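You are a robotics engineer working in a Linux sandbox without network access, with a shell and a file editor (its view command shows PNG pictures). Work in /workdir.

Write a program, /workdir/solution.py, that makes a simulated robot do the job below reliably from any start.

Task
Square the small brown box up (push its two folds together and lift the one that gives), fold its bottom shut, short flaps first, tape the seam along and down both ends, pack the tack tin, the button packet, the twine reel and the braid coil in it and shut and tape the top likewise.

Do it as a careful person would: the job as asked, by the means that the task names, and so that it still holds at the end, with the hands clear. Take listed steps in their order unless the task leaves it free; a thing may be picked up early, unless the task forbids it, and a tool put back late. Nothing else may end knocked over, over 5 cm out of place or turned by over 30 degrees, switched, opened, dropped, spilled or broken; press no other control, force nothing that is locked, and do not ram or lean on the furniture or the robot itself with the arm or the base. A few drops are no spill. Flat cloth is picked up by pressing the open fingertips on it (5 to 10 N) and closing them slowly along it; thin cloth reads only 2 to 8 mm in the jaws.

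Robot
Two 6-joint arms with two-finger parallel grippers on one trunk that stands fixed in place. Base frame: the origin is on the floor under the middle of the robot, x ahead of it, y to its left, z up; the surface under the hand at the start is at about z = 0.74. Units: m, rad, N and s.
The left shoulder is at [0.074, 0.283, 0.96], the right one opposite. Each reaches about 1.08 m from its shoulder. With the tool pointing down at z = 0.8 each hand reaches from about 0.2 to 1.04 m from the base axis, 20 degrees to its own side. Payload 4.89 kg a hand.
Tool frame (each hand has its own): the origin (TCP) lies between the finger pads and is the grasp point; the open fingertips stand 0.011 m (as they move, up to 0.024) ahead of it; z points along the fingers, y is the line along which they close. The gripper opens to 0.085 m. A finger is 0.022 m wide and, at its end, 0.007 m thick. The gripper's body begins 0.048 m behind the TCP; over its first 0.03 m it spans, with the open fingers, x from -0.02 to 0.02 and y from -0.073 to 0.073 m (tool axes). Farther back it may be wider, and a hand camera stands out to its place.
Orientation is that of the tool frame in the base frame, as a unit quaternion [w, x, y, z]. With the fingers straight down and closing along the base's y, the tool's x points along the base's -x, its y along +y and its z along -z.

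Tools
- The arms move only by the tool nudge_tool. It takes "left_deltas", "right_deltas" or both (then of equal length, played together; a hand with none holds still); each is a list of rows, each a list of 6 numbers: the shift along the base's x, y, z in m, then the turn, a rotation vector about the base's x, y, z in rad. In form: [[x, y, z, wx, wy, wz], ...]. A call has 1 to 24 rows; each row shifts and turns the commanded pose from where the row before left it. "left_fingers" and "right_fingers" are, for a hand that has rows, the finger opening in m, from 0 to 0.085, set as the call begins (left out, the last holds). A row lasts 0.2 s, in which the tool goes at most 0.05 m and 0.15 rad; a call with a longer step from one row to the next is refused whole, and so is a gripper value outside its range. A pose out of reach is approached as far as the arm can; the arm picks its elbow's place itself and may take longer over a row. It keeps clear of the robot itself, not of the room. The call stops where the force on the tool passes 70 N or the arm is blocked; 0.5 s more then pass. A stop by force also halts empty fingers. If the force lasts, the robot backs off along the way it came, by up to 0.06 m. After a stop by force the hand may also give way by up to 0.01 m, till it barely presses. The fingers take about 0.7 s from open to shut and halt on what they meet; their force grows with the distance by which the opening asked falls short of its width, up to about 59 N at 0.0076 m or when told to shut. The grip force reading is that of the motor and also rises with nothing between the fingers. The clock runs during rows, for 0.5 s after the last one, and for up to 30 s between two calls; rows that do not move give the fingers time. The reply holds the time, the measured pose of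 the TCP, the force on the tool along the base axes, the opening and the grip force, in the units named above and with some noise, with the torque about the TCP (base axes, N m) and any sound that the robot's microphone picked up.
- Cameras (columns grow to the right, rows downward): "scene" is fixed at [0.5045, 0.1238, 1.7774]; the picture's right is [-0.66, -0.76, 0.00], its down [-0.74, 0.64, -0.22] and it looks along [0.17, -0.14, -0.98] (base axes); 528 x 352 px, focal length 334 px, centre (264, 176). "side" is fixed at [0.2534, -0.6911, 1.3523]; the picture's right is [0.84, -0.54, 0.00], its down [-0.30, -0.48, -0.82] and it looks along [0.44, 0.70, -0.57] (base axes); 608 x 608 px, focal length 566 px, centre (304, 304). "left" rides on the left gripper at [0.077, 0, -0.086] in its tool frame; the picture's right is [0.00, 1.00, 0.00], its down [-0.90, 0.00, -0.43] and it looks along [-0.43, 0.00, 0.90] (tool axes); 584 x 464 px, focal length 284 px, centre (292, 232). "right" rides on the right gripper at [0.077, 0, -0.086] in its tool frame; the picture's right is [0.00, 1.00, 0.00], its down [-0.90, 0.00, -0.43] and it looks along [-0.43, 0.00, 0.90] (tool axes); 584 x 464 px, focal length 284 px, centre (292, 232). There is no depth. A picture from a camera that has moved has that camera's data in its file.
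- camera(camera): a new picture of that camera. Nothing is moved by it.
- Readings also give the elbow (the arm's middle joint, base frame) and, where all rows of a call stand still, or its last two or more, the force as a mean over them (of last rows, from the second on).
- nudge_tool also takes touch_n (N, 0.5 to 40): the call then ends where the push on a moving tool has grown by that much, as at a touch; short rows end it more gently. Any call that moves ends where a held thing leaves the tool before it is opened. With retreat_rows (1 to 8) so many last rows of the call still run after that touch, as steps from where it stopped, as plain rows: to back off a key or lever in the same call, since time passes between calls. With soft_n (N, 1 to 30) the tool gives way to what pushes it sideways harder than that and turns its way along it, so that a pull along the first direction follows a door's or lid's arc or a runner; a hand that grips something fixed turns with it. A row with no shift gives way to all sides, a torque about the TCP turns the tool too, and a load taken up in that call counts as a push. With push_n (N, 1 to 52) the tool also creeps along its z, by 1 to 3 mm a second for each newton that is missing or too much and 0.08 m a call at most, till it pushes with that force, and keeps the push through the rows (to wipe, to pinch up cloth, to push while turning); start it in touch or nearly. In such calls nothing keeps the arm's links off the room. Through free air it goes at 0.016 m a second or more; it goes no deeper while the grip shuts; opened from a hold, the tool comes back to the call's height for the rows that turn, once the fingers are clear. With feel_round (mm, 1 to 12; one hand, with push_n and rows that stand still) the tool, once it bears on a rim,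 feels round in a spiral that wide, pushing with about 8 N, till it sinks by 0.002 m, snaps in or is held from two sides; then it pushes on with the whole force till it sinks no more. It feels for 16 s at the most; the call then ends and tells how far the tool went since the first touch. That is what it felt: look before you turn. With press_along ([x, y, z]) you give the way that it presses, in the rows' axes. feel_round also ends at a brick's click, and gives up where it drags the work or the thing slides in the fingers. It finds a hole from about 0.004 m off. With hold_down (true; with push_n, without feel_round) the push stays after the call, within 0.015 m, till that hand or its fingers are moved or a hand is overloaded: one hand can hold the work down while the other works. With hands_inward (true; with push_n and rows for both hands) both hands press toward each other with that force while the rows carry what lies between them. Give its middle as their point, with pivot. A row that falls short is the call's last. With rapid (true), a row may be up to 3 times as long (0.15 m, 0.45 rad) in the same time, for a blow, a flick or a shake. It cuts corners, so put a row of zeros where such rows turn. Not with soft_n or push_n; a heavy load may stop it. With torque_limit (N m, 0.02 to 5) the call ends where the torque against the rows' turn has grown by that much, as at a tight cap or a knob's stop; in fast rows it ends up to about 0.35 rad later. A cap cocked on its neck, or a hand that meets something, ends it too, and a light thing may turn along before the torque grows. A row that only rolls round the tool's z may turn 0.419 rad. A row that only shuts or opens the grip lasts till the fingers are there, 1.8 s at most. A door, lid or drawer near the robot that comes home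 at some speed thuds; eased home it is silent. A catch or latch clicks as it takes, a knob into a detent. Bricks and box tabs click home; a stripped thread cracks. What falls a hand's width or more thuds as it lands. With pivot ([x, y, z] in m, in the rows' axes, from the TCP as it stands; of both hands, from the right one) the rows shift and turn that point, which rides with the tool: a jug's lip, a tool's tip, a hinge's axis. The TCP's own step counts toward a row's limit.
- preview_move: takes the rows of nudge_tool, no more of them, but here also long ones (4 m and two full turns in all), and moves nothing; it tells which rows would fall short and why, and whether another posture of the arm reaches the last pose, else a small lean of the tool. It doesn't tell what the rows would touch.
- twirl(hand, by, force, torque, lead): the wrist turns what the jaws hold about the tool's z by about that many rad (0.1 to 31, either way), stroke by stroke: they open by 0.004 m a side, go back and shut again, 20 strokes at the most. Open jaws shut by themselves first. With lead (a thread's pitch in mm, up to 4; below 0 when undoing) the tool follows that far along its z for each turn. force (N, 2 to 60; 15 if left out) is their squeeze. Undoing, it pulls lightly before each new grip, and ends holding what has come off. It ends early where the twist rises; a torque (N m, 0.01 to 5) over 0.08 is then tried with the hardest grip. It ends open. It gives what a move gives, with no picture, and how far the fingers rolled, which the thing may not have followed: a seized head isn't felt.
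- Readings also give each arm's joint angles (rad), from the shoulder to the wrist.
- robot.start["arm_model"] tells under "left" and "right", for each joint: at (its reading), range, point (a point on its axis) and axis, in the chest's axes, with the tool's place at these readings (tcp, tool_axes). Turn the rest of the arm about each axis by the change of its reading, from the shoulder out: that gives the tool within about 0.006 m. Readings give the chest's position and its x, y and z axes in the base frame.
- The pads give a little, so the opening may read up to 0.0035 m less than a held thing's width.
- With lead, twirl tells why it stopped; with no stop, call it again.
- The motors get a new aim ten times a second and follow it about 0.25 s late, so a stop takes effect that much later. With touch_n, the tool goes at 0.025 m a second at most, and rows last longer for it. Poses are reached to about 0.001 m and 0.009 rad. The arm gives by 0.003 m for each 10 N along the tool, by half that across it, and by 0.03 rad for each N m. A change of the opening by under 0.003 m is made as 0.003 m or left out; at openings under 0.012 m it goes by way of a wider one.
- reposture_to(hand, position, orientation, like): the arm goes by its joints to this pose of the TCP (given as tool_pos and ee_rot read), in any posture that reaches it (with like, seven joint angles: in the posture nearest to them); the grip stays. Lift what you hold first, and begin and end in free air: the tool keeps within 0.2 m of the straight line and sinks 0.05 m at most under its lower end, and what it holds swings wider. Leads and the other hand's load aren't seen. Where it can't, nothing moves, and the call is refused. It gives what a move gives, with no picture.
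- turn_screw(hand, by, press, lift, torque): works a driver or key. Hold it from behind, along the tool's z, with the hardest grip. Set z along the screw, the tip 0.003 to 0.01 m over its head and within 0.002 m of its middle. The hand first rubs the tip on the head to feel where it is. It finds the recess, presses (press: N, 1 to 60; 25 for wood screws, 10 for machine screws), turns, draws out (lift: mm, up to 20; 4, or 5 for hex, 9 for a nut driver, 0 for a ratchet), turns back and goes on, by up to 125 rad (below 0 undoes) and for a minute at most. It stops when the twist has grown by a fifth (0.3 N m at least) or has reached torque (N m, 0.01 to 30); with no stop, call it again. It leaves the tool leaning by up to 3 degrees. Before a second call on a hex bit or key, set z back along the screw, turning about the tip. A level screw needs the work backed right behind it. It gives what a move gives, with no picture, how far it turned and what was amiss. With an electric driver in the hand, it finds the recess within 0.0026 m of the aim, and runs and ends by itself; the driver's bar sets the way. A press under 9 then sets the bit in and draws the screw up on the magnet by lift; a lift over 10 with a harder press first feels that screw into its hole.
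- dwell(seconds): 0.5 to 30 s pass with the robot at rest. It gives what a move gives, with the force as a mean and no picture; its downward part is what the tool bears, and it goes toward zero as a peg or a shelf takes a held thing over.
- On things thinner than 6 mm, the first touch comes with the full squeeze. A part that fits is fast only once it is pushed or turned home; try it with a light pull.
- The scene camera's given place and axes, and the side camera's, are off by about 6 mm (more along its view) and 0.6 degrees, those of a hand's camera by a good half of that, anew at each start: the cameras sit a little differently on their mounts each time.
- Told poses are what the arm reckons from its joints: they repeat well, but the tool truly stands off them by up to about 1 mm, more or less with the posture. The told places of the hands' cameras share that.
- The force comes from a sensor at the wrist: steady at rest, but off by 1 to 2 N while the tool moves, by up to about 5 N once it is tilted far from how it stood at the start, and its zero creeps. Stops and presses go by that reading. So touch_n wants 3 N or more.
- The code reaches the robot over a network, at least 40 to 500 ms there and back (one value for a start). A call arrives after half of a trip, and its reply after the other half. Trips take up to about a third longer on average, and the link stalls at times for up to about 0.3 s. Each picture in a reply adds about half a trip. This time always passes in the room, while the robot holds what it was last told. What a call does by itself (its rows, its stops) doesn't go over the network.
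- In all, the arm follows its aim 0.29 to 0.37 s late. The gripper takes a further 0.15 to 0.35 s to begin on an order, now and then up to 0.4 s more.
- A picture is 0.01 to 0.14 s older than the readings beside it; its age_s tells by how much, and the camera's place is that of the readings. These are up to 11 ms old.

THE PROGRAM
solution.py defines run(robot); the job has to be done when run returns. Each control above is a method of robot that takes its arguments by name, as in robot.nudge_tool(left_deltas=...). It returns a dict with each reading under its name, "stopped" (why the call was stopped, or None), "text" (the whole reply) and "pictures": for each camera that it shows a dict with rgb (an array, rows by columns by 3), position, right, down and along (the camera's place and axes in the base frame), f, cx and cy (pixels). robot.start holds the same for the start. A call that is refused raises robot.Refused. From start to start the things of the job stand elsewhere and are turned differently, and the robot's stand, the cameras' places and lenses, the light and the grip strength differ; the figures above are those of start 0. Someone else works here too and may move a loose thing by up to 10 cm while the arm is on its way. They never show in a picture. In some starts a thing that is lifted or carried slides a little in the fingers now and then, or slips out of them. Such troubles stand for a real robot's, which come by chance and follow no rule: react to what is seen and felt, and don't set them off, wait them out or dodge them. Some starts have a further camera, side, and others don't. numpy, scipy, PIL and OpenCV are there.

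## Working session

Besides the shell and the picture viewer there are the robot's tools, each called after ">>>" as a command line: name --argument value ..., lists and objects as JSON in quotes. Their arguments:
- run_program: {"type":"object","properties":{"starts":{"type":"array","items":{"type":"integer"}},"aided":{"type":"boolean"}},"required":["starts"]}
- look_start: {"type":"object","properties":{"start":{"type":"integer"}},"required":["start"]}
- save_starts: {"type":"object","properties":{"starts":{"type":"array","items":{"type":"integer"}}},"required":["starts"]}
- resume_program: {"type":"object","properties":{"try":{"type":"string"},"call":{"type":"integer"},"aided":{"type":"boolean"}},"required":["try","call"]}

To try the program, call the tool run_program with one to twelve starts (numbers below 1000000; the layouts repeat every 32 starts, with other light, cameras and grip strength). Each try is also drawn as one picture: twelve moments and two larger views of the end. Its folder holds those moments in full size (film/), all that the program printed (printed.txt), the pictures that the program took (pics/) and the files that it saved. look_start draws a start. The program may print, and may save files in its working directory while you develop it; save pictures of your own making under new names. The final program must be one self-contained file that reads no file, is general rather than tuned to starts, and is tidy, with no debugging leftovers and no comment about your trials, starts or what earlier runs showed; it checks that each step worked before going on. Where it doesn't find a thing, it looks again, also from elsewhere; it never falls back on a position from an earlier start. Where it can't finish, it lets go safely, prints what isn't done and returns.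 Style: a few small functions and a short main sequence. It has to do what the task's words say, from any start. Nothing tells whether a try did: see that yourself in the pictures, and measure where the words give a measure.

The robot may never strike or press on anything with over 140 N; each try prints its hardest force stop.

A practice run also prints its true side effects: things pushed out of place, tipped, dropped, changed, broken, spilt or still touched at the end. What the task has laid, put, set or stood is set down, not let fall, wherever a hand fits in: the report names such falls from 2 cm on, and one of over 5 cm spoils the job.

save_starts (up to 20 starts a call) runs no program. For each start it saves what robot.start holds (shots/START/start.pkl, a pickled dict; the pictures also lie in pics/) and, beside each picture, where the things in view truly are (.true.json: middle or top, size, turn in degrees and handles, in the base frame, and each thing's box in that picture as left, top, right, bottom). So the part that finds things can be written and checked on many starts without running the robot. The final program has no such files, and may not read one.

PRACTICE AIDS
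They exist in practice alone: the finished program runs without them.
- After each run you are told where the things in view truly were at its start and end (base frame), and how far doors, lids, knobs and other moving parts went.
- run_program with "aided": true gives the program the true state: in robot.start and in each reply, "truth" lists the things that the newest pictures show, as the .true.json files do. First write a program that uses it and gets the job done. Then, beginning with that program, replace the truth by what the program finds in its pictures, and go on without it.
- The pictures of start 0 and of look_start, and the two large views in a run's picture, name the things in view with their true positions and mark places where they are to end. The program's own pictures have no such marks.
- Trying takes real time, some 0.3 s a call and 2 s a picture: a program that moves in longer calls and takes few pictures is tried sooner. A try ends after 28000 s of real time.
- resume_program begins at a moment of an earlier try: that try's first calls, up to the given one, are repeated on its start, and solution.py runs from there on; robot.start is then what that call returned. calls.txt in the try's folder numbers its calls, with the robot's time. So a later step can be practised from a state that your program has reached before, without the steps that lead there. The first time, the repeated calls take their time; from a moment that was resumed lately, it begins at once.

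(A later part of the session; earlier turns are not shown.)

```bash
cd /workdir && cat parts/2_vision.py
```

```text
# ---------------------------------------------------------------- seeing

# Colours relative to the green board: log red/green, log blue/green, log brightness.
TONES = {
    'board': [(0, 0, 0), (0.02, 0.02, -0.7), (0.08, 0.05, 0.5)],
    'table': [(0.15, 0.26, 0.05), (0.13, 0.24, -0.6)],
    'floor': [(0.35, -0.02, -1.1)],
    'yellow': [(0.2, -0.25, 0.8)],
    'card': [(0.38, -0.2, 0.4), (0.38, -0.2, -0.2), (0.38, -0.2, -0.8), (0.5, -0.35, -0.4)],
    'red': [(1.1, 0.1, -0.6), (0.7, 0.15, 0)],
    'orange': [(0.58, -0.7, -0.2)],
    'blue': [(-0.3, 0.55, -0.4), (-0.05, 0.45, 0.1), (-0.15, 0.4, -1)],
    'white': [(0.17, 0.13, 0.9), (0.17, 0.13, 0.2)],
    'black': [(0.15, 0.13, -0.7), (0.14, 0.11, -1.4)],
}

# What to look for: its convex bodies as a function of its parameters, its colours, the step
# in which to search each parameter, and the least contrast (0 to 1) with its surroundings.
Shape = namedtuple('Shape', 'name model colours step least')


def silhouette(pic, bodies):
    mask = np.zeros(pic['rgb'].shape[:2], np.float32)
    axes = np.column_stack([pic['right'], pic['down'], pic['along']])
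    for body in bodies:
        q = (body - pic['position']) @ axes
        pixels = pic['f'] * q[:, :2] / np.maximum(q[:, 2:], 0.05) + (pic['cx'] - 0.5, pic['cy'] - 0.5)
        cv2.fillConvexPoly(mask, cv2.convexHull(np.int32(pixels * 16)), 1, cv2.LINE_8, 4)
    return mask


def picture(bot, camera):
    """A new picture, without the fingers, and for each named colour how much each pixel looks like it."""
    pic = dict(bot.robot.camera(camera=camera)['pictures'][camera], board=bot.board)
    if camera in SIDE:
        pic.update(rgb=pic['rgb'][:275], position=pic['position'] + bot.aimed[camera][1] @ bot.mount[camera])
    rgb = cv2.GaussianBlur(pic['rgb'].astype(np.float32), (0, 0), 0.8)
    tone = np.log(rgb + 4) @ np.float32([[1, 0, 0], [-1, -1, 1], [0, 1, 0]])
    on_board = tone[silhouette(pic, BOARD.model(*bot.board)) > 0]
    if len(on_board) < 500:
        on_board = tone.reshape(-1, 3)
    warmth = on_board[:, 0] + on_board[:, 1]
    tone -= np.median(on_board[warmth < np.percentile(warmth, 15) + 0.1], axis=0)
    near = {name: sum((np.square((tone - np.float32(t)) * np.float32([1, 1, 0.2])).sum(2) + 0.002) ** -3 for t in tones)
            for name, tones in TONES.items()}
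    total = sum(near.values())
    return dict(pic, shares={name: share / total for name, share in near.items()})


def middle_of(bodies):
    return (np.vstack(bodies).min(0) + np.vstack(bodies).max(0)) / 2


def fit(pic, shape, guess, spread, hidden=()):
    """Parameters, within spread of the guess, at which the shape best covers the pixels of its colours.

    The shape may swell or shrink a little, and isn't sought where the hidden bodies show.
    Gives None where it doesn't stand out.
    """
    like = sum(pic['shares'][colour] * part for colour, part in shape.colours.items()) * (1 - silhouette(pic, hidden))
    weight = (like - 0.5 * cv2.GaussianBlur(like, (0, 0), 12) - 0.25).astype(np.float32).ravel()

    def mask(p):
        bodies = shape.model(*p[:-1])
        middle, swell = middle_of(bodies), np.clip(p[-1], -0.07, 0.05)
        return silhouette(pic, [body + swell * (body - middle) for body in bodies])

    def score(p):
        on_table = np.all(np.abs(p[:2] - pic['board'][:2]) < (0.23, 0.58))
        return mask(p).ravel() @ weight if on_table else -np.inf

    grid = [np.arange(-round(s / d), round(s / d) + 1) * d if s else [0] for s, d in zip(spread, shape.step)]
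    best = max((np.r_[np.add(guess, offset), 0] for offset in itertools.product(*grid)), key=score)
    moves = np.array([m for m in itertools.product((0, -1, 1), repeat=len(best)) if np.count_nonzero(m) < 3])
    for scale in 0.5 ** np.arange(1, 7):
        for _ in range(6):
            last, best = best, max(best + scale * moves * np.r_[shape.step, 0.05], key=score)
            if (best == last).all():
                break
    inside = mask(best)
    around = cv2.dilate(inside, np.ones((13, 13))) - inside
    contrast = like[inside > 0].mean() - like[around > 0].mean() if min(inside.sum(), around.sum()) > 100 else 0
    return best[:-1] if contrast > shape.least else None


def look(bot, hand, target, swing, elevation, distance, roll=0):
    """A picture of the target from the hand's camera, swung round from the side of the shoulder."""
    for pitch in range(elevation, 30, -4):
        sight = aim(bearing(target - shoulder(hand)) + swing, pitch, roll)
        axes = sight @ turn(Y, 10)
        pose = target - distance * sight[:, 2] - axes @ CAMERA, axes
        if reaches(hand, pose):
            break
    bot.move(hand, pose, rest=1)
    return picture(bot, hand)


def find(bot, hand, shape, guess, spread, hidden=()):
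    """Parameters of a shape near the guess; looks from other sides while it doesn't show clearly."""
    for swing, elevation in ((0, 58), (-25, 68), (25, 50)):
        found, around = guess, spread
        for _ in range(2):
            pic = look(bot, hand, middle_of(shape.model(*found)), swing, elevation, 0.45)
            last, found = found, fit(pic, shape, found, around, hidden)
            if found is None:
                break
            if apart(found, last) < 0.05:
                return found
            around = np.minimum(spread, shape.step)
    raise Failed(f'the {shape.name} is not to be seen')


def find_again(bot, hand, shape, place, hidden=()):
    """The place of a shape as the hand sees it from just above, before it closes in."""
    found = fit(picture(bot, hand), shape, place, (0.02, 0.02, 0), hidden)
    if found is None or apart(found, place) > 0.025:
        raise Failed(f'the {shape.name} is no longer where it was seen')
    return found


def block(xs, ys, zs):
    return np.array(list(itertools.product(xs, ys, zs)))


def drum(x, y, radius, zs):
    return np.array([[x + radius * cos(a), y + radius * sin(a), z] for a in range(0, 360, 20) for z in zs])


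def placed(bodies, x, y, yaw):
    axes = np.array([heading(yaw), heading(yaw + 90), Z])
    return [body @ axes + (x, y, BOARD_TOP) for body in bodies]


BOARD = Shape('board', partial(placed, [block((-0.18, 0.18), (-0.44, 0.44), (0,))]), {'board': 1, 'card': 0.5},
              (0.04, 0.04, 4), 0.3)


def lying_bodies(box):
    half = box.under / 2 + CARD * sin(box.angle) / 2
    wall = block((-WALL / 2 - FLAP, box.far), (-half, half), (0, CARD))
    upper = wall + (0, -box.side * cos(box.angle), box.side * sin(box.angle) + CARD)
    return placed([np.vstack([wall, upper])], *box.place)


def standing_bodies(box):
    across, along = WIDTH / 2 + CARD, LENGTH / 2 + CARD
    short = block((CARD / 2 - WIDTH / 2, WIDTH / 2 - CARD / 2), (-CARD / 2, CARD / 2), (0, FLAP))
    long = block((-CARD / 2, CARD / 2), (-LENGTH / 2, LENGTH / 2), (0, FLAP))
    bodies = [np.vstack([block((-x, x), (-y, y), (0, box.rim)) for x, y in ((across, LENGTH / 2), (WIDTH / 2, along))])]
    for s in (-1, 1):
        bodies.append(short @ turn(X, -s * box.short) + (0, s * (along - CARD / 2), box.rim - CARD))
        bodies.append(long @ turn(Y, s * box.long) + (s * (across - CARD / 2), 0, box.rim))
    return placed(bodies, *box.place)


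FLAT = Shape('flat box', lambda *place: lying_bodies(Lying(place)), {'card': 1}, (0.03, 0.03, 10), 0.7)


def see_box(bot, unsure=False, **expected):
    """Look where the box is, and at what angle its side walls or its long flaps stand once they are bent."""
    box = bot.box = bot.box._replace(**expected)
    bodies, free = (standing_bodies, 'long') if isinstance(box, Box) else (lying_bodies, 'angle')

    def posed(x, y, yaw, angle):
        return box._replace(place=np.array([x, y, yaw]), **{free: angle})

    angle = getattr(box, free)
    bent = abs(angle) > 5 or unsure and free == 'long'
    shape = Shape('box', lambda *p: bodies(posed(*p)), {'card': 1}, (0.03, 0.03, 10, 12 * bent), 0.62)
    bot.box = posed(*find(bot, 'right', shape, (*box.place, angle), (0.12, 0.12, 60 if unsure else 20, 0)))
    return bot.box


def survey(bot):
    """Find the board and the flat box, and from the box how far each hand's camera is off."""
    def sure(shape, found):
        if found is None:
            raise Failed(f'the {shape.name} is not to be seen')
        return found

    def view(hand, roll):
        pic = look(bot, hand, at(flat, y=-WIDTH / 2), 0, 60, 0.49, roll)
        return sure(FLAT, fit(pic, FLAT, flat, (0.03, 0.03, 0)))

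    def correct(hand, seen):
        error = bot.aimed[hand][1].T @ (at(flat, y=-WIDTH / 2) - at(seen, y=-WIDTH / 2))
        ray = turn(Y, -10) @ Z
        if np.linalg.norm(error) > 0.018:
            raise Failed('the flat box does not lie still')
        bot.mount[hand] += error - ray * (error @ ray)

    bot.park('left')
    bot.board = sure(BOARD, fit(picture(bot, 'scene'), BOARD, bot.board, (0.16, 0.28, 0)))
    flat = find(bot, 'right', FLAT, bot.board + (0, WIDTH / 2, 0), (0.12, 0.12, 20))
    views = [view('right', roll) for roll in (90, -90)]
    flat = np.mean(views, axis=0)
    correct('right', views[1])
    bot.board = sure(BOARD, fit(look(bot, 'right', at(bot.board), -10, 65, 0.52), BOARD, bot.board, (0.04, 0.04, 0)))
    bot.park('right')
    correct('left', view('left', 0))
    bot.park('left')
    bot.box = Lying(flat)
```

```bash
cd /workdir && cat parts/3_square.py parts/4_shut.py
```

```text
# ---------------------------------------------------------------- squaring and turning the box

def work_place(bot, left_of_middle):
    """Where both arms get at the standing box: near the board's front edge, turned for taping."""
    return np.array([max(bot.board[0] - 0.075, 0.68), min(bot.board[1] + left_of_middle, -0.2), 60])


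def slide_flat(bot):
    """Slide the flat box to where the fingers have room at both folds."""
    goal = np.array([np.clip(0.77, bot.board[0] - 0.05, bot.board[0] + 0.04), bot.board[1] - 0.035])
    flat = bot.box.place
    middle = at(flat, y=-WIDTH / 2)
    if apart(middle, goal) < 0.015:
        return
    shift = np.r_[goal - middle[:2], 0]
    pose = fingertips(middle + 0.01 * Z, aim(flat[2], 90), 0.085)
    bot.move('right', shifted(pose, 0.1 * Z), shifted(pose, 0.02 * Z), opening=0.085)
    bot.feel('right', shifted(pose, -0.012 * Z))
    if bot.aimed['right'][0][2] < pose[0][2] - 0.006:
        raise Failed('the flat box is not under the fingers')
    bot.press('right', 7)
    bot.move('right', shifted(bot.aimed['right'], shift - 0.002 * Z), step=0.01)
    bot.leave('right', 0.05 * Z)
    if apart(at(see_box(bot, place=flat + shift).place, y=-WIDTH / 2), goal) > 0.015:
        raise Failed('the flat box is not where it was slid to')


def right_fold(flat, angle):
    """The fold that rises as the side walls turn up to the angle."""
    return at(flat, 0, -LENGTH / 2 - WIDTH * cos(angle) - CARD * sin(angle),
              0.0015 + WIDTH * sin(angle) - CARD / 2 * (1 - cos(angle)))


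def left_stop(flat, squeeze, gap=0.001, swing=0):
    """The left fingers, reaching forward, with their side against the fold that stays down."""
    return fingertips(at(flat, 0, LENGTH / 2 - squeeze, gap), aim(flat[2] + swing, 50, 90), 0, heading(flat[2] + 90), Z)


def lift_fold(bot):
    """Push the two folds together and lift the right one till the walls stand upright."""
    def paddle(angle, squeeze):
        axes = turn(Z, flat[2]) @ turn(X, np.interp(angle, [20, 50], [-10, 0])) @ aim(0, 90, -90)
        pose = fingertips(right_fold(flat, angle) + squeeze * heading(flat[2] + 90), axes, 0.05)
        return shifted(pose, 0.011 * axes[:, 0])

    def pair(angle):
        squeeze = np.interp(angle, [8, 20, 35, 50], [0.018, 0.011, 0.005, 0.002])
        gap = np.interp(angle, [20, 35], [-0.0012, 0.001])
        return left_stop(flat, squeeze - CARD * sin(angle), gap), paddle(angle, squeeze)

    if bot.box.angle > 10:
        return
    slide_flat(bot)
    flat = bot.box.place
    beside = left_stop(flat, -0.008), paddle(0, -0.008)
    bot.move_both(*[[shifted(p, h * Z) for p in beside] for h in (0.12, 0.03)], openings=(0, 0.05))
    if bot.move_both(beside, step=0.005, touch_n=6):
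        raise Failed('something lies under the fingers beside the folds')
    bot.move_both((left_stop(flat, -0.007, -0.0012), beside[1]), pair(0), step=0.005, rest=1)
    if max(np.linalg.norm(bot.force(hand)) for hand in SIDE) < 20:
        bot.move_both(beside, step=0.005)
        raise Failed('the folds are not between the fingers')
    bot.move_both(*[pair(a) for a in range(2, 36, 3)], rest=1)
    if np.linalg.norm(bot.force('right')) > 18:
        bot.move_both(*[pair(a) for a in range(30, -1, -3)], beside, step=0.008)
        raise Failed('the fold does not give')
    aside = -0.035 * heading(flat[2] + 90)
    bot.move_both(*[[shifted(p, aside * k) for p in pair(35 + 15 * k)] for k in np.linspace(0.2, 1, 5)])
    flat = flat + aside
    bot.box = Lying(flat, 36)
    bot.move('left', *[left_stop(flat, -0.003, swing=swing) for swing in (-20, -40, -62)], spin=5)
    bot.move('right', *[paddle(a, 0.002) for a in np.linspace(56, 92, 7)], rest=2)
    bot.move('right', *[paddle(a, 0) for a in np.linspace(84, 30, 8)], paddle(30, -0.03))


def square_up(bot):
    """Hook the lifted fold and bend the walls well past square, so that they spring back to square."""
    def hook(angle, outward=0.0):
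        axes = turn(Z, flat[2]) @ turn(X, 25) @ DOWN
        tip = right_fold(flat, angle) + (0.005 - outward) * heading(flat[2] + 90) - 0.013 * Z
        return tip - axes @ (0, -0.0425, 0.011), axes

    def past(angle):
        return shifted(top, WIDTH * (-cos(angle) * heading(flat[2] + 90) + (sin(angle) - 1) * Z))

    lift_fold(bot)
    flat, start = bot.box.place, bot.box.angle - 4
    if start > 74:
        return
    stop = left_stop(flat, -0.003, swing=-62)
    if apart(bot.aimed['left'][0], stop[0]) > 0.01:
        bot.move('left', shifted(stop, (0, 0.02, 0.12)), shifted(stop, (0, 0.01, 0.01)), opening=0)
        bot.feel('left', stop)
    bot.move('right', shifted(hook(start, 0.025), 0.06 * Z), hook(start, 0.015), opening=0.085)
    bot.move('right', *[hook(a) for a in np.linspace(start, 90, 10)])
    bot.move('right', shifted(hook(90, 0.006), -0.014 * Z), step=0.005)
    bot.press('right', 9)
    if bot.force('right')[2] < 4:
        raise Failed('the lifted fold is not under the hand')
    away = shifted(bot.aimed['left'], 0.025 * heading(flat[2] + 90) + 0.05 * Z)
    bot.move('left', away, shifted(away, (-0.1, 0.1, 0.17)))
    top = shifted(bot.aimed['right'], -0.002 * Z)
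    bot.move('right', *[past(a) for a in np.linspace(93, 130, 12)], rest=1)
    bot.wait(6)
    bot.move('right', *[shifted(past(a), 0.004 * Z) for a in np.linspace(124, 94, 6)],
             shifted(past(94), (0, -0.03, 0.03)))
    bot.leave('right', (-0.05, -0.02, 0.09))
    bot.park('left')
    if abs(see_box(bot, place=flat + (0, 0.02, 0), angle=87).angle - 90) > 12:
        raise Failed('the box does not stay square')


def stand_up(bot, left_of_middle):
    """Pinch the upper flap of the lying box, swing the box upright and set it down at the work place."""
    def carried(tilt, place, gap):
        axes = turn(Z, place[2]) @ turn(Y, tilt)
        return at(place, z=gap + box.far * sin(tilt) + middle[2] * cos(tilt)) + axes @ grasp, axes @ aim(0, 0, -90)

    def swing(*parts):
        path = [carried(10 + 80 * k, tipped + (upright - tipped) * k, 0.012) for k in parts]
        bot.move('right', *path, step=0.02, spin=5)

    box = bot.box
    if isinstance(box, Box):
        return
    middle = np.array([0, -box.side * cos(box.angle) / 2, box.side * sin(box.angle) / 2 + CARD])
    grasp = middle + (0.03 - WALL / 2 - FLAP, 0, -CARD / 2)
    quarter = np.array([0, 0, 90 * (box.under == WIDTH)])
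    goal = work_place(bot, left_of_middle) - quarter
    start = np.r_[at(box.place, y=middle[1])[:2], box.place[2]]
    tipped = np.r_[at(start, x=box.far * (1 - cos(10)) + middle[2] * sin(10))[:2], start[2]]
    upright = np.r_[goal[0], start[1:]]
    pinch = at(box.place, *(middle + grasp)), aim(start[2], 10, -90)
    before = shifted(pinch, -0.06 * pinch[1][:, 2])
    bot.move('right', shifted(before, (-0.02, 0, 0.08)), before, opening=0.045)
    if bot.feel('right', pinch, 5):
        raise Failed('the fingers met the edge of the flap')
    bot.move('right', carried(10, tipped, 0), opening=0, step=0.012, rest=3)
    if bot.reply['right_grip_width'] < 0.0015:
        raise Failed('the flap is not in the fingers')
    bot.holding.add('right')
    swing(*np.linspace(0.1, 0.6, 6))
    bot.box = Box(upright + quarter, box.far + WALL / 2 + 0.001, 0, 0)
    swing(0.7, 0.8, 0.9, 1)
    bot.move('right', *[carried(90, upright + (goal - upright) * k, 0.015) for k in np.linspace(0.2, 1, 5)],
             step=0.015, spin=5)
    bot.feel('right', carried(90, goal, -0.004))
    bot.release('right', 0.03)
    bot.move('right', shifted(bot.aimed['right'], 0.055 * Z))
    see_box(bot, place=goal + quarter)


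def slide_box(bot, left_of_middle):
    """Draw the open box by a short flap to the work place, unless it stands there."""
    def pinch(place):
        return at(place, 0, -(LENGTH + CARD) / 2, box.rim + FLAP - 0.025), aim(place[2], 90)

    def astray():
        return apart(bot.box.place, goal) > 0.025 or abs(bot.box.place[2] - goal[2]) > 8

    box, goal = bot.box, work_place(bot, left_of_middle)
    if not astray():
        return
    bot.move('right', shifted(pinch(box.place), 0.06 * Z), opening=0.04)
    if bot.feel('right', pinch(box.place)):
        raise Failed('the fingers met the edge of the flap')
    bot.grip('right', 0)
    if bot.reply['right_grip_width'] < 0.0015:
        raise Failed('the flap is not in the fingers')
    bot.move('right', *map(pinch, np.linspace(box.place, goal, 5)[1:]), step=0.008, spin=2)
    bot.release('right', 0.04)
    bot.move('right', shifted(pinch(goal), 0.07 * Z))
    see_box(bot, place=goal)
    if astray():
        raise Failed('the box is not where it was drawn to')


def lay_on_end(bot):
    """Clamp the box between both hands and lay it on its end, with its taped side away from the robot."""
    def clamp(place, height, tilt, gap):
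        frame = turn(Z, place[2] - 90) @ turn(Y, tilt)
        return [fingertips(at(place, side * (WIDTH / 2 + CARD + gap), 0, height),
                           frame @ turn(Y, 20) @ turn(Z, -40 * side) @ aim(0, 0, 90 * side), 0.05,
                           side * heading(place[2])) for side in SIDE.values()]

    def tip(*parts):
        heights = [0.015 + max(low * cos(90 * k) + high * sin(90 * k), low) for k in parts]
        bot.move_both(*[clamp(box.place + (end - box.place) * min(1, 2 * k), height, 90 * k, -0.004)
                        for k, height in zip(parts, heights)], step=0.012, spin=4)

    box = bot.box
    if isinstance(box, Lying):
        return
    low, high = box.rim - WALL / 2, LENGTH / 2 + CARD
    end = np.array([work_place(bot, 0)[0] - 0.015, box.place[1], 95])
    bot.move_both([shifted(p, 0.14 * Z) for p in clamp(box.place, low, 0, 0.03)], openings=(0.05, 0.05))
    if bot.move_both(clamp(box.place, low, 0, 0.02), touch_n=6):
        raise Failed('the fingers met the box from above')
    bot.move_both(clamp(box.place, low, 0, -0.004), step=0.005, rest=2)
    if min(side * bot.force(hand) @ heading(box.place[2]) for hand, side in SIDE.items()) < 3:
        raise Failed('the box is not between the hands')
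    tip(*np.linspace(0, 0.45, 8))
    bot.box = Lying(end - (0, 0, 90), 90, WIDTH, LENGTH, WALL / 2 + CARD / 2)
    tip(*np.linspace(0.52, 1, 8))
    bot.move_both(clamp(end, high, 90, -0.004), step=0.006, rest=1)
    bot.move_both(clamp(end, high, 90, 0.015), step=0.006)
    bot.move_both([shifted(p, (-0.1, 0, 0.13)) for p in clamp(end, high, 50, 0.04)])
    bot.park('left')
    see_box(bot)


# ---------------------------------------------------------------- flaps and tape

def on_flaps(box, long, angle, hands, side=1, radius=0.045, along=0.0):
    """Both hands' poses against the outer (side 1) or inner (side -1) faces of a pair of flaps."""
    poses = []
    for sign, (axes, opening) in zip(SIDE.values(), hands):
        out = sign * heading(box.place[2] + (0 if long else 90))
        hinge = at(box.place, 0, along, box.rim - (0 if long else CARD)) + out * (CARD + (WIDTH if long else LENGTH)) / 2
        face = side * (cos(angle) * out + sin(angle) * Z)
        point = hinge + radius * (cos(angle) * Z - sin(angle) * out) + CARD / 2 * face
        if side * angle < 0 < side:
            point, face = hinge + FLAP * (cos(angle) * Z - sin(angle) * out) + CARD / 2 * out - 0.015 * Z, out
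        poses.append(fingertips(point, axes, opening, face))
    return poses


def bend(bot, long, hands, start, end, back, seconds, **where):
    """Bend a pair of flaps from start to end, hold them there and ease them back; tells whether they went."""
    def arc(a, b):
        return [on_flaps(box, long, angle, hands, **where) for angle in np.linspace(a, b, int(abs(b - a) / 9) + 2)]

    def lifted(poses):
        return [(np.r_[p[:2], BOARD_TOP + box.rim + FLAP + 0.033], axes) for p, axes in poses]

    box = bot.box
    path = arc(start, end)
    bot.move_both(lifted(path[0]), openings=[opening for _, opening in hands], rest=2)
    free = [bot.force(hand) for hand in SIDE]
    if bot.move_both(path[0], step=0.005, touch_n=6):
        raise Failed('the fingers met the edge of a flap')
    jammed = bot.move_both(*path, touch_n=22)
    if jammed:
        reached = np.argmin([np.linalg.norm(left[0] - bot.aimed['left'][0]) for left, _ in path])
        bot.move_both(*path[max(reached - 1, 0)::-1])
    else:
        bot.wait(seconds)
        borne = min(bot.force(hand)[2] - force[2] for hand, force in zip(SIDE, free))
        bot.move_both(*arc(end, back)[1:])
    bot.move_both(lifted(bot.aimed.values()))
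    bot.park('left')
    if not jammed and borne < 1.5:
        raise Failed('a flap was not under the fingers')
    return not jammed


def fold_short_flaps(bot):
    """Fold the short flaps flat, then well past flat, so that they spring back to flat."""
    for start, end, back, seconds, rests in ((-20, 90, 40, 0.5, 45), (30, 147, 70, 8, 88)):
        place = bot.box.place
        if bot.box.short >= rests:
            continue
        if not bend(bot, False, [(aim(place[2] - 90, 68), 0.024), (aim(place[2] + 90, 96), 0.024)], start, end, back, seconds):
            raise Failed('the short flaps jam')
        if apart(see_box(bot, short=rests).place, place) > 0.025:
            bot.box = bot.box._replace(short=rests - 1)
            raise Failed('the box moved under the fingers')


def fold_flaps(bot):
    """Fold the short flaps, then the long ones, which spring half open again."""
    if bot.box.short == 0:
        slide_box(bot, 0.05)
    fold_short_flaps(bot)
    yaw = bot.box.place[2]
    start = min(bot.box.long, 0) - 14
    if not bend(bot, True, [(aim(yaw - 90, 50), 0), (aim(yaw, 55), 0.024)], start, 95, 42, 5, along=0.05):
        bot.box = bot.box._replace(short=75, long=0)
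        raise Failed('the long flaps jam on the short ones')
    if see_box(bot, long=52).long < 35:
        raise Failed('the long flaps do not stay folded')


def hold_down(bot, x, y, azimuth, opening):
    """Bear on the top of the box with the left fingertips."""
    box = bot.box
    pose = fingertips(at(box.place, x, y, box.rim + CARD / 2), aim(box.place[2] + azimuth, 50), opening, Z)
    bot.move('left', shifted(pose, 0.07 * Z), opening=opening)
    bot.move('left', shifted(pose, 0.003 * Z), step=0.01)
    bot.press('left', 18)
    if abs(bot.aimed['left'][0][2] - pose[0][2]) > 0.008:
        raise Failed('the long flaps do not go down')


# The tape gun in its own axes: from the middle of its roller, x toward its nose, y toward its blade.
GUN = Shape('tape gun', partial(placed, [block((-0.294, -0.157), (0.022, 0.044), (0.014, 0.044)),
                                         drum(-0.102, 0.06, 0.0525, (0.005, 0.053))]),
            {'red': 1, 'orange': 1, 'card': 0.8}, (0.02, 0.02, 10), 0.6)
GUN_AXIS = 0.029  # height of the middle plane of the lying gun
GUN_GRASP = np.array([-0.186, 0.033, 0.003]), aim(0, 62, 180)
ROLLER = 0.012
TAB = 0.065  # how far the tape goes down each end


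def holding_gun(roller, axes):
    return roller + axes @ GUN_GRASP[0], axes @ GUN_GRASP[1]


def on_gun(place, height=0.0):
    return holding_gun(at(place, z=GUN_AXIS + height), turn(Z, place[2]))


def take_gun(bot):
    guess = bot.loose.get(GUN.name, (*at(bot.board, 0.14, -0.375)[:2], bot.board[2]))
    gun = bot.loose[GUN.name] = find(bot, 'right', GUN, guess, (0.12, 0.12, 30))
    bot.move('right', on_gun(gun, 0.2), shifted(on_gun(gun, 0.1), -0.06 * heading(gun[2])), opening=0.06, rest=1)
    find_again(bot, 'right', GUN, gun)
    bot.move('right', on_gun(gun, 0.05))
    if bot.feel('right', on_gun(gun), 6):
        raise Failed('the fingers met the tape gun from above')
    bot.grip('right', 0)
    if abs(bot.reply['right_grip_width'] - 0.022) > 0.004:
        raise Failed('the handle of the tape gun is not in the fingers')
    if bot.gun_home is None:
        bot.gun_home = gun
    bot.move('right', on_gun(gun, 0.03), step=0.005)
    bot.move('right', on_gun(gun, 0.2), step=0.015)


def lay_gun(bot):
    gun = bot.loose[GUN.name] = bot.gun_home
    bot.move('right', on_gun(gun, 0.2), on_gun(gun, 0.025), step=0.015, spin=4)
    bot.feel('right', on_gun(gun, -0.01), 6)
    bot.release('right', 0.06)
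    bot.gun_home = None
    bot.move('right', on_gun(gun, 0.2))


def run_tape(bot):
    """Roll the tape up one end, along the seam and down the other end, and cut it.

    The roller's place is (y, z): along the seam from the box's middle, and up from its top.
    Tells whether the tape was heard to come off its roll on every face, and to part only at the cut.
    """
    def roller(y, z, lean):
        nose, blade = -cos(lean) * Z - sin(lean) * along, sin(lean) * Z - cos(lean) * along
        return holding_gun(at(box.place, 0, y, top + z), np.column_stack([nose, blade, np.cross(nose, blade)]))

    def roller_now():
        position, axes = bot.pose('right')
        return (turn(Z, -box.place[2]) @ (position - axes @ GUN_GRASP[1].T @ GUN_GRASP[0] - at(box.place, z=top)))[1:]

    def go(*path, step=0.006):
        bot.move('right', *[roller(*point) for point in path], step=step, spin=4)

    def roll(toward, way):
        """Press the roller toward a face and roll it along; gives the place where it stands then."""
        press, free = dict(push_n=8, press_along=list(toward)), bot.force('right')
        bot.move('right', bot.aimed['right'], rest=14, **press)
        if (free - bot.force('right')) @ toward < 3:
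            raise Failed('the roller does not bear on the box')
        bot.move('right', shifted(bot.aimed['right'], way), step=0.005, rest=1, **press)
        if (free - bot.force('right')) @ way > 7 * np.linalg.norm(way):
            raise Failed('the roller is caught')
        whole.append('snap' not in bot.sounds and bot.heard('rip'))
        return roller_now()

    box, whole = bot.box, []
    along, top, end = heading(box.place[2] + 90), box.rim + CARD / 2, LENGTH / 2 + CARD + ROLLER
    go((-end - 0.04, 0.03, -10), (-end - 0.025, -TAB, -10), step=0.015)
    if not bot.feel('right', roller(-end + 0.025, -TAB, -10)):
        raise Failed('the tape gun did not meet the box')
    middle, bot.sounds = roller_now()[0] + end - 0.001, ''
    roll(along, (TAB - 0.005) * Z)
    bot.leave('right', 0.022 * Z, step=0.004)
    while bot.feel('right', roller(middle - end + 0.018, roller_now()[1], -10), 3):
        bot.leave('right', 0.006 * Z)
        if roller_now()[1] > 0.045:
            raise Failed('the roller does not get over the edge')
    y, level = roll(-Z, 0.095 * along)
    slid = level - ROLLER  # how far the gun stands out of the fingers beyond the grasp
    bot.leave('right', 0.007 * Z)
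    bot.leave('left', 0.05 * Z)
    hold_down(bot, 0.056, 0.02, -120, 0)
    go(*[(y + slid * (sin(lean) + sin(10)), ROLLER + slid * cos(lean) + 0.003, lean) for lean in range(-10, 54, 9)],
       step=0.015)
    far = middle + end + slid
    roll(-Z, (far - 0.017 - roller_now()[0]) * along)
    bot.leave('right', 0.018 * along, step=0.004)
    go((far + 0.005, 0, 53), (far + 0.004, slid * cos(53) - 0.009, 53))
    y, z = roll(-along, -(TAB - 0.009) * Z)
    bot.aimed['right'] = roller(y, z, 53)
    for lean in (41, 37, 33):
        go((y - 0.001, z, lean))
        cut = bot.heard('snap')
        if cut:
            break
    bot.leave('right', 0.03 * along)
    go((far + 0.03, 0.04, lean), step=0.015)
    bot.leave('left', 0.06 * Z)
    bot.park('left')
    go((0, 0.06, 0), step=0.015)
    return all(whole) and cut


def tape_seam(bot):
    """Hold the long flaps shut with the left hand and tape the seam with the gun in the right."""
    if bot.box.long < 90:
        bot.park('right')
        hold_down(bot, 0, 0.06, -90, 0.085)
        take_gun(bot)
        if not run_tape(bot):
            raise Failed('the tape is not stuck in one piece')
        bot.box = bot.box._replace(long=90)
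    elif bot.gun_home is not None:
        take_gun(bot)
    if bot.gun_home is not None:
        lay_gun(bot)
    if see_box(bot).long < 65:
        raise Failed('the tape does not hold the flaps')
```

```bash
cd /workdir && cat parts/5_pack.py parts/6_main.py dev.py exp.py L.sh solution.py
```

```text
# ---------------------------------------------------------------- packing

# A thing to pack: its shape, the width that the fingers take, its height, the half of the box
# that it goes into and the height of what it stands on there.  The two stacks stand side by side
# in the middle of the box, where the folding flaps pass clear of them.
Thing = namedtuple('Thing', 'shape width height half floor')


def round_thing(name, colours, width, height, half, floor):
    model = partial(placed, [drum(0, 0, width / 2, (0, height))])
    return Thing(Shape(name, model, colours, (0.02, 0.02, 0), 0.45), width, height, half, floor)


PACKET = Shape('button packet', partial(placed, [block((-0.0375, 0.0375), (-0.024, 0.024), (0, 0.03))]),
               {'blue': 1, 'white': 0.7}, (0.02, 0.02, 45), 0.45)
THINGS = (round_thing('tack tin', {'black': 1, 'white': 0.9}, 0.055, 0.03, -1, CARD),
          Thing(PACKET, 0.075, 0.03, 1, 2 * CARD),
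          round_thing('twine reel', {'card': 1}, 0.054, 0.038, -1, CARD + 0.03),
          round_thing('braid coil', {'red': 1}, 0.056, 0.025, 1, 2 * CARD + 0.03))


def in_the_way(bot, thing):
    """The bodies of the box and of the other things, which are not to be taken for this one."""
    others = [t.shape for t in THINGS if t is not thing and t.shape.name in bot.loose]
    return standing_bodies(bot.box) + [shape.model(*bot.loose[shape.name])[0] for shape in others]


def see_thing(bot, hand, thing):
    """Look for a thing round its last place or, failing that, all over the board's left half."""
    shape, turned = thing.shape, 2 * thing.shape.step[2]
    known = bot.loose.pop(shape.name, None)
    guess, spread = (bot.board + (0, 0.3, 0), 0.26) if known is None else (known, 0.14)
    bot.loose[shape.name] = find(bot, hand, shape, guess, (spread, spread, turned), in_the_way(bot, thing))


def make_room(bot):
    """Bend the long flaps outward, so that the hand gets into the box, and find the things to pack."""
    if bot.box.long > -35:
        slide_box(bot, -0.03)
        yaw = bot.box.place[2]
        bend(bot, True, [(aim(yaw - 90, 55), 0), (aim(yaw, 72), 0)], 14, -95, -40, 5, side=-1, radius=0.052, along=0.04)
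        if see_box(bot, long=-54).long > -35:
            raise Failed('the long flaps do not stay open')
    for thing in sorted(THINGS, key=lambda t: t.shape is not PACKET):
        see_thing(bot, 'right', thing)


def choose_grasp(bot, thing):
    """The hand and pose for a thing: upright with the right hand if it reaches, and clear of the others."""
    def room(pose):
        parts = [pose[0] + 0.05 * side * pose[1][:, 1] for side in (-1, 1)] + [pose[0] - 0.12 * pose[1][:, 2]]
        return min([0.08] + [apart(part, other) for part in parts for other in others])

    place = bot.loose[thing.shape.name]
    others = [other for other in bot.loose.values() if other is not place]
    azimuths = place[2] + np.array([90, 270]) if thing.shape is PACKET else np.arange(0, 360, 10)
    tip = at(place, z=max(thing.height - 0.017, 0.009))
    ways = [(90, 0), (75, 0.003), (60, 0.005), (50, 0.007), (42, 0.008), (35, 0.008), (35, 0), (35, -0.006)]
    for hand, (pitch, beyond) in [('right', ways[0]), *itertools.product(SIDE, ways)]:
        poses = [fingertips(tip + beyond * heading(a), aim(a, pitch, 180), thing.width, Z) for a in azimuths]
        poses = [pose for pose in poses if reaches(hand, pose) and reaches(hand, over(pose, 0.1))]
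        if poses:
            return hand, max(poses, key=lambda pose: room(pose) + 0.005 * pose[1][1, 0])
    raise Failed(f'the {thing.shape.name} is out of reach')


def over(pose, rise):
    """The pose, lifted, and drawn back as it rises if the hand leans or goes high."""
    back = 0.6 * pose[1][:, 2] * (1, 1, 0) + 0.4 * max(0, 1 - 0.1 / rise) * heading(bearing(pose[0]))
    return shifted(pose, rise * (Z - back))


def take(bot, thing):
    """Pick a thing up; gives the hand and the pose in which it closed on it."""
    name = thing.shape.name
    hand, pose = choose_grasp(bot, thing)
    if hand == 'left':
        bot.park('right')
    bot.move(hand, over(pose, 0.22), over(pose, 0.1), opening=min(thing.width + 0.022, 0.085), rest=1)
    last, bot.loose[name] = bot.loose[name], find_again(bot, hand, thing.shape, bot.loose[name], in_the_way(bot, thing))
    pose = shifted(pose, at(bot.loose[name]) - at(last))
    pose = pose[0], turn(Z, bot.loose[name][2] - last[2]) @ pose[1]
    bot.move(hand, over(pose, 0.04))
    if bot.feel(hand, pose):
        raise Failed(f'the fingers met the {name} from above')
    bot.grip(hand, thing.width - 0.005)
    if bot.reply[hand + '_grip_force'] < 6:
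        raise Failed(f'the {name} is not in the fingers')
    bot.move(hand, over(pose, 0.06), step=0.015)
    return hand, pose


def set_down(bot, hand, thing, pose):
    bot.move(hand, shifted(pose, 0.025 * Z), step=0.012)
    if not bot.feel(hand, shifted(pose, -0.045 * Z)):
        raise Failed(f'the {thing.shape.name} found nothing to stand on')
    bot.release(hand, min(thing.width + 0.012, 0.085))


def bring_near(bot, hand, thing, pose):
    """Put a far thing where the right hand can take it from above."""
    place = bot.loose.pop(thing.shape.name)
    spots = [work_place(bot, -0.03)[:2] + (x, y) for x in (-0.06, 0) for y in (0.28, 0.34)]
    spot = max(spots, key=lambda s: min([0.12] + [apart(s, other) for other in bot.loose.values()]))
    swing = turn(Z, bearing(spot - shoulder(hand)[:2]) - bearing(at(place) - shoulder(hand)))
    goal = at((*spot, 0)) + swing @ (pose[0] - at(place)), swing @ pose[1]
    bot.move(hand, shifted(goal, 0.06 * Z), step=0.025, spin=5)
    set_down(bot, hand, thing, goal)
    bot.loose[thing.shape.name] = np.r_[spot, place[2] + bearing(swing[:, 0])]
    bot.move(hand, over(goal, 0.06), over(goal, 0.22))
    bot.park(hand)


def put_in(bot, thing, pose):
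    """Lower a thing into its half of the box, the hand's camera over the other half."""
    box = bot.box
    del bot.loose[thing.shape.name]
    goal = (at(box.place, 0.033 * thing.half, 0, thing.floor + pose[0][2] - BOARD_TOP),
            aim(box.place[2] + 90 - 90 * thing.half, 90))
    above = shifted(goal, Z * (box.rim + FLAP + 0.025 - thing.floor))
    bot.move('right', over(pose, above[0][2] - pose[0][2]), above, step=0.025, spin=6)
    set_down(bot, 'right', thing, goal)
    bot.move('right', above, step=0.025)


def pack(bot, thing):
    see_thing(bot, 'right', thing)
    hand, pose = take(bot, thing)
    if hand == 'left' or pose[1][2, 2] > -0.99:
        bring_near(bot, hand, thing, pose)
        return pack(bot, thing)
    put_in(bot, thing, pose)
    see_box(bot)


# ---------------------------------------------------------------- the job

def back_off(bot):
    """Set down what is held, and take both hands up and out of the way."""
    for hand in ('right', 'left'):
        position, axes = bot.aimed[hand] = bot.pose(hand)
        if hand in bot.holding and bot.gun_home is None:
            bot.feel(hand, (np.r_[position[:2], BOARD_TOP + 0.02], axes))
            bot.release(hand, min(bot.reply[hand + '_grip_width'] + 0.025, 0.085))
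        if axes[2, 2] > -0.5 and hand not in bot.holding:
            bot.move(hand, shifted(bot.aimed[hand], -0.07 * axes[:, 2]), opening=0.045, step=0.01)
        bot.leave(hand, Z * (0.1 if hand in bot.holding else 0.03))
    for hand in SIDE:
        if hand in bot.holding:
            lay_gun(bot)
        bot.move(hand, over(bot.aimed[hand], max(0.01, BOARD_TOP + 0.29 - bot.aimed[hand][0][2])), step=0.015)
        bot.park(hand)


def persist(bot, step):
    """Do a step; where it fails, back off, look at the box anew and try again.  Tells whether it got done."""
    for attempt in range(4):
        try:
            if attempt:
                back_off(bot)
            if attempt and bot.box:
                see_box(bot, unsure=True)
            step(bot)
            return True
        except (Failed, bot.robot.Refused) as why:
            print('Trouble:', why)
    return False


STEPS = [('find the box', survey),
         ('square the box up', square_up),
         ('stand it bottom up', partial(stand_up, left_of_middle=0.05)),
         ('fold the bottom shut', fold_flaps),
         ('tape the bottom', tape_seam),
         ('lay the box on its end', lay_on_end),
         ('stand it on its bottom', partial(stand_up, left_of_middle=-0.03)),
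         ('open the top', make_room),
         *[(f'pack the {thing.shape.name}', partial(pack, thing=thing)) for thing in THINGS],
         ('fold the top shut', fold_flaps),
         ('tape the top', tape_seam)]


def run(robot):
    bot = Bot(robot)
    for done, (_, step) in enumerate(STEPS):
        if not persist(bot, step):
            print('Not done:', '; '.join(name for name, _ in STEPS[done:]))
            break
    try:
        back_off(bot)
    except (Failed, robot.Refused) as why:
        print('The hands are not clear:', why)
"""development wrapper: logs every call with the truth, saves overlays of fits and checkpoints"""
import sys,os,pickle,traceback,numpy as np,cv2
import core; from core import *
np.set_printoptions(precision=3,suppress=True,linewidth=250)
LOG=open('log.txt','w')
def log(*a): print(*a,file=LOG,flush=True)
SKIP={'g','go','call','follow','move','move_both','feel','press','grip','release','roll','stick','leave','find','picture','see_box','see_thing','find_again','swing','tip','<listcomp>','<lambda>','wait','dfit','dfind','look','park'}
def where():
    f=sys._getframe(1)
    while f.f_code.co_name in SKIP: f=f.f_back
    return '%s:%d'%(f.f_code.co_name,f.f_lineno)
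class Spy:
    def __init__(s,robot): s.r=robot; s.start=robot.start; s.Refused=robot.Refused; s.n=0; s.truth={}; s.said={}; s.all=[]; s.quiet=False
    def __getattr__(s,name):
        def call(**a):
            r=getattr(s.r,name)(**a); s.n+=1; t='%d t%.0f %s'%(s.n,r.get('time_s',0),where())
            if name=='camera': t='%d cam'%s.n
            for h in('left','right'):
                if h+'_deltas' in a:
                    t+=' |%s %s F%s'%(h[0],np.round(r[h+'_tool_pos'],3),np.round(r[h+'_contact_force']).astype(int))
                    if h+'_fingers' in a: t+=' w%.1f g%.0f'%(r[h+'_grip_width']*1000,r[h+'_grip_force'])
            if r.get('heard'): t+=' HEARD '+r['heard']
            if r.get('stopped'): t+=' TOUCH' if 'force on the tool changed' in r['stopped'] else ' STOP '+r['stopped'][:110]
            t+=''.join(' SHORT '+k+str(v)[:90] for k,v in r.items() if 'reach' in k)
            s.all.append(r.get('truth',[]))
            for x in r.get('truth',[]):
                n=x['name'].replace('small brown box','B'); s.truth[n]=x
                if n=='B inside': x=dict(centre=x['top'],yaw=x['yaw']+90,tilt=0); n='in'
                if n not in('in','tack tin','button packet','twine reel','braid coil','red tape gun') and not n.startswith('B '): continue
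                if 'now' in x:
                    if 'wall' in n and 'left' not in n: continue
                    k=''.join({'bottom':'b','back':'k'}.get(w,w[0]) for w in n.split()[1:3]); v=np.array([x['now']]); txt='%s=%.0f'%(k,x['now']); tol=2.5
                else:
                    k=n.split()[-1]; v=np.r_[np.array(x['centre'])*1000,x['yaw']*1.5,x['tilt']*1.5]; txt='%s%s/%.0f/%.0f'%(k,np.array(x['centre']),x['yaw'],x['tilt']); tol=3.5
                if k not in s.said or np.abs(v-s.said[k]).max()>tol:
                    if k in s.said or (k=='in'): t+=' '+txt
                    s.said[k]=v
            if not s.quiet: log(' '.join(t.split()).replace('[ ','[').replace(' ]',']').replace(' 0.',' .').replace('[0.','[.').replace('-0.','-.'))
            return r
        return call
_fit=core.fit; N=[0]
def dfit(pic,shape,guess,spread,hidden=()):
    p=_fit(pic,shape._replace(least=-1),guess,spread,hidden); N[0]+=1
    like=sum(pic['shares'][c]*k for c,k in shape.colours.items())*(1-core.silhouette(pic,hidden))
    m=core.silhouette(pic,shape.model(*p)); r=_fit(pic,shape,p,np.zeros(len(p)),hidden); r=r if r is None else p
    ar=cv2.dilate(m,np.ones((13,13)))-m; q=like[m>0].mean()-like[ar>0].mean() if m.sum()>0 and ar.sum()>0 else 0
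    im=np.ascontiguousarray(pic['rgb'][:,:,::-1])
    cv2.drawContours(im,cv2.findContours(m.astype(np.uint8),cv2.RETR_LIST,cv2.CHAIN_APPROX_NONE)[0],-1,(255,0,255),1)
    cv2.imwrite('fit%02d.jpg'%N[0],im); T=SPY[0].truth; e=''
    t=T.get({'box':'B inside','tape gun':'red tape gun'}.get(shape.name,shape.name))
    if t and shape.name!='tape gun' and (shape.name!='box' or t['top'][2]<0.76 or t['top'][2]>0.9): e=' err%s'%np.round(1000*(p[:2]-np.array(t.get('centre',t.get('top')))[:2])).astype(int)
    log('   FIT%d %s %s q=%.2f%s%s'%(N[0],shape.name,np.round(p,3).tolist(),q,e,' NONE' if r is None else ''))
    pickle.dump((dict(pic,shares=None),shape.name,guess,spread,hidden,p,t,BOT[0].box),open('fit%02d.pkl'%N[0],'wb')); return r
core.fit=dfit; SPY=[]; BOT=[]
core.print=lambda *a:(log('!!',*a),print(*a))
KEEP=('board','mount','holding','box','loose','gun_home')
def save(bot,name):
    pickle.dump(({k:getattr(bot,k) for k in KEEP},bot.robot.n),open('ck_%s.pkl'%name,'wb'))
def load(bot,path):
    v,bot.robot.n=pickle.load(open(path,'rb')); bot.__dict__.update(v)
def guarded(f):
    def run(robot):
        spy=Spy(robot); SPY.append(spy); BOT.append(Bot(spy))
        try: f(BOT[0])
        except Failed as e: log('EXC',repr(e)); print('EXC',repr(e))
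        except Exception as e: log('EXC',traceback.format_exc()[-700:]); print('EXC',repr(e))
        pickle.dump(spy.all,open('truths.pkl','wb'))
    return run
def job(bot,first=0,last=99):
    for i,(name,step) in list(enumerate(STEPS))[first:last]:
        save(bot,i); log('== step',i,name,'from call',bot.robot.n)
        if not persist(bot,step): core.print('Not done:',name); break
    back_off(bot)
from dev import *
def tools(bot):
    box=bot.box; along, top, end = heading(box.place[2] + 90), box.rim + CARD / 2, LENGTH / 2 + CARD + ROLLER
    def roller(y, z, lean):
        nose, blade = -cos(lean) * Z - sin(lean) * along, sin(lean) * Z - cos(lean) * along
        return holding_gun(at(box.place, 0, y, z), np.column_stack([nose, blade, np.cross(nose, blade)]))
    def now(tag=''):
        position, axes = bot.pose('right'); G=axes @ GUN_GRASP[1].T
        p=turn(Z, -box.place[2]) @ (position - G @ GUN_GRASP[0] - at(box.place)); F=bot.force('right')
        T=bot.robot.truth; g=T.get('red tape gun'); b=T.get('B inside'); e=''
        if g: e=' inhand%s'%np.round(1000*(G.T@(np.array(g['centre'])-position)-(0.0445,0.017,-0.003)),0)
        log(bot.robot.n,tag,'y%.1f z%.1f lean%.1f Ft%.1f Fz%.1f'%(1000*p[1],1000*(p[2]-top),np.degrees(np.arctan2(-G[:,0]@along,-G[2,0])),F@along,F[2]),bot.sounds,e,b and (b['top'][:2],b['yaw'])); bot.sounds=''; return p[1:]
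    return along,top,end,roller,now
def trace(bot):
    f=bot.follow
    def g(paths,*a,**k):
        r=f(paths,*a,**k)
        if 'right' in paths and sys._getframe(2).f_code.co_name in('go','roll','leave','feel') and bot.gun_home is not None: h=bot.sounds; bot.sounds=''; tools(bot)[4]('      '+str(np.round(k.get('press_along',0),1))); bot.sounds=h
        return r
    bot.follow=g
def ends(bot,tag=''):
    bot.park('left'); pic=look(bot,'right',at(bot.box.place,0,-.1,bot.box.rim-.03),55,40,0.3); cv2.imwrite('end0%s.png'%tag,pic['rgb'][::-1,::-1,::-1]); bot.park('right')
    pic=look(bot,'left',at(bot.box.place,0,.1,bot.box.rim-.03),-10,40,0.3); cv2.imwrite('end1%s.png'%tag,pic['rgb'][::-1,::-1,::-1]); bot.park('left')
#!/bin/bash
# L.sh [from-line] [to-line] [run]: log of the last run
d=$(ls -d /workdir/runs/${3:-}* | tail -1); sed -n "${1:-1},${2:-999}p" $d/log.txt | cut -c1-${W:-210}
import sys; sys.path.insert(0,'/workdir')
from exp import *
@guarded
def run(bot):
    load(bot,'/workdir/runs/037_start5/ck_4.pkl'); bot.box=bot.box._replace(place=np.array([0.724,-0.258,74.06])); bot.robot.n=176; bot.holding.add('right'); bot.robot.quiet=True
    along,top,end,roller,now=tools(bot); P=dict(push_n=8,press_along=list(-along))
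    def strip(low,x=0,cut=True):
        R=lambda y,z,l: shifted(roller(y,top+z,l),x*heading(bot.box.place[2]))
        bot.move('right',R(.122,-.009,53),step=.008,spin=4); bot.move('right',bot.aimed['right'],rest=12,**P)
        bot.move('right',shifted(bot.aimed['right'],(low+.012)*Z),step=.005,rest=1,**P); y,z=now('down x=%.0f'%(x*1000)); z-=top
        bot.aimed['right']=R(y,z,53)
        for lean in (49,46,44,42,40,37):
            bot.move('right',R(y,z,lean),step=.006,spin=4); h=bot.sounds; now(lean)
            if 'snap' in h: break
        bot.leave('right',.03*along); now('left')
        if 'snap' not in h: bot.move('right',R(.15,.07,50),step=.015,spin=4); now('tear')
        bot.move('right',R(.14,-.009,53),step=.015,spin=4)
    for low,x in ((-.05,0),(-.06,0),(-.066,0),(-.05,-.009),(-.05,-.013)): strip(low,x)
```

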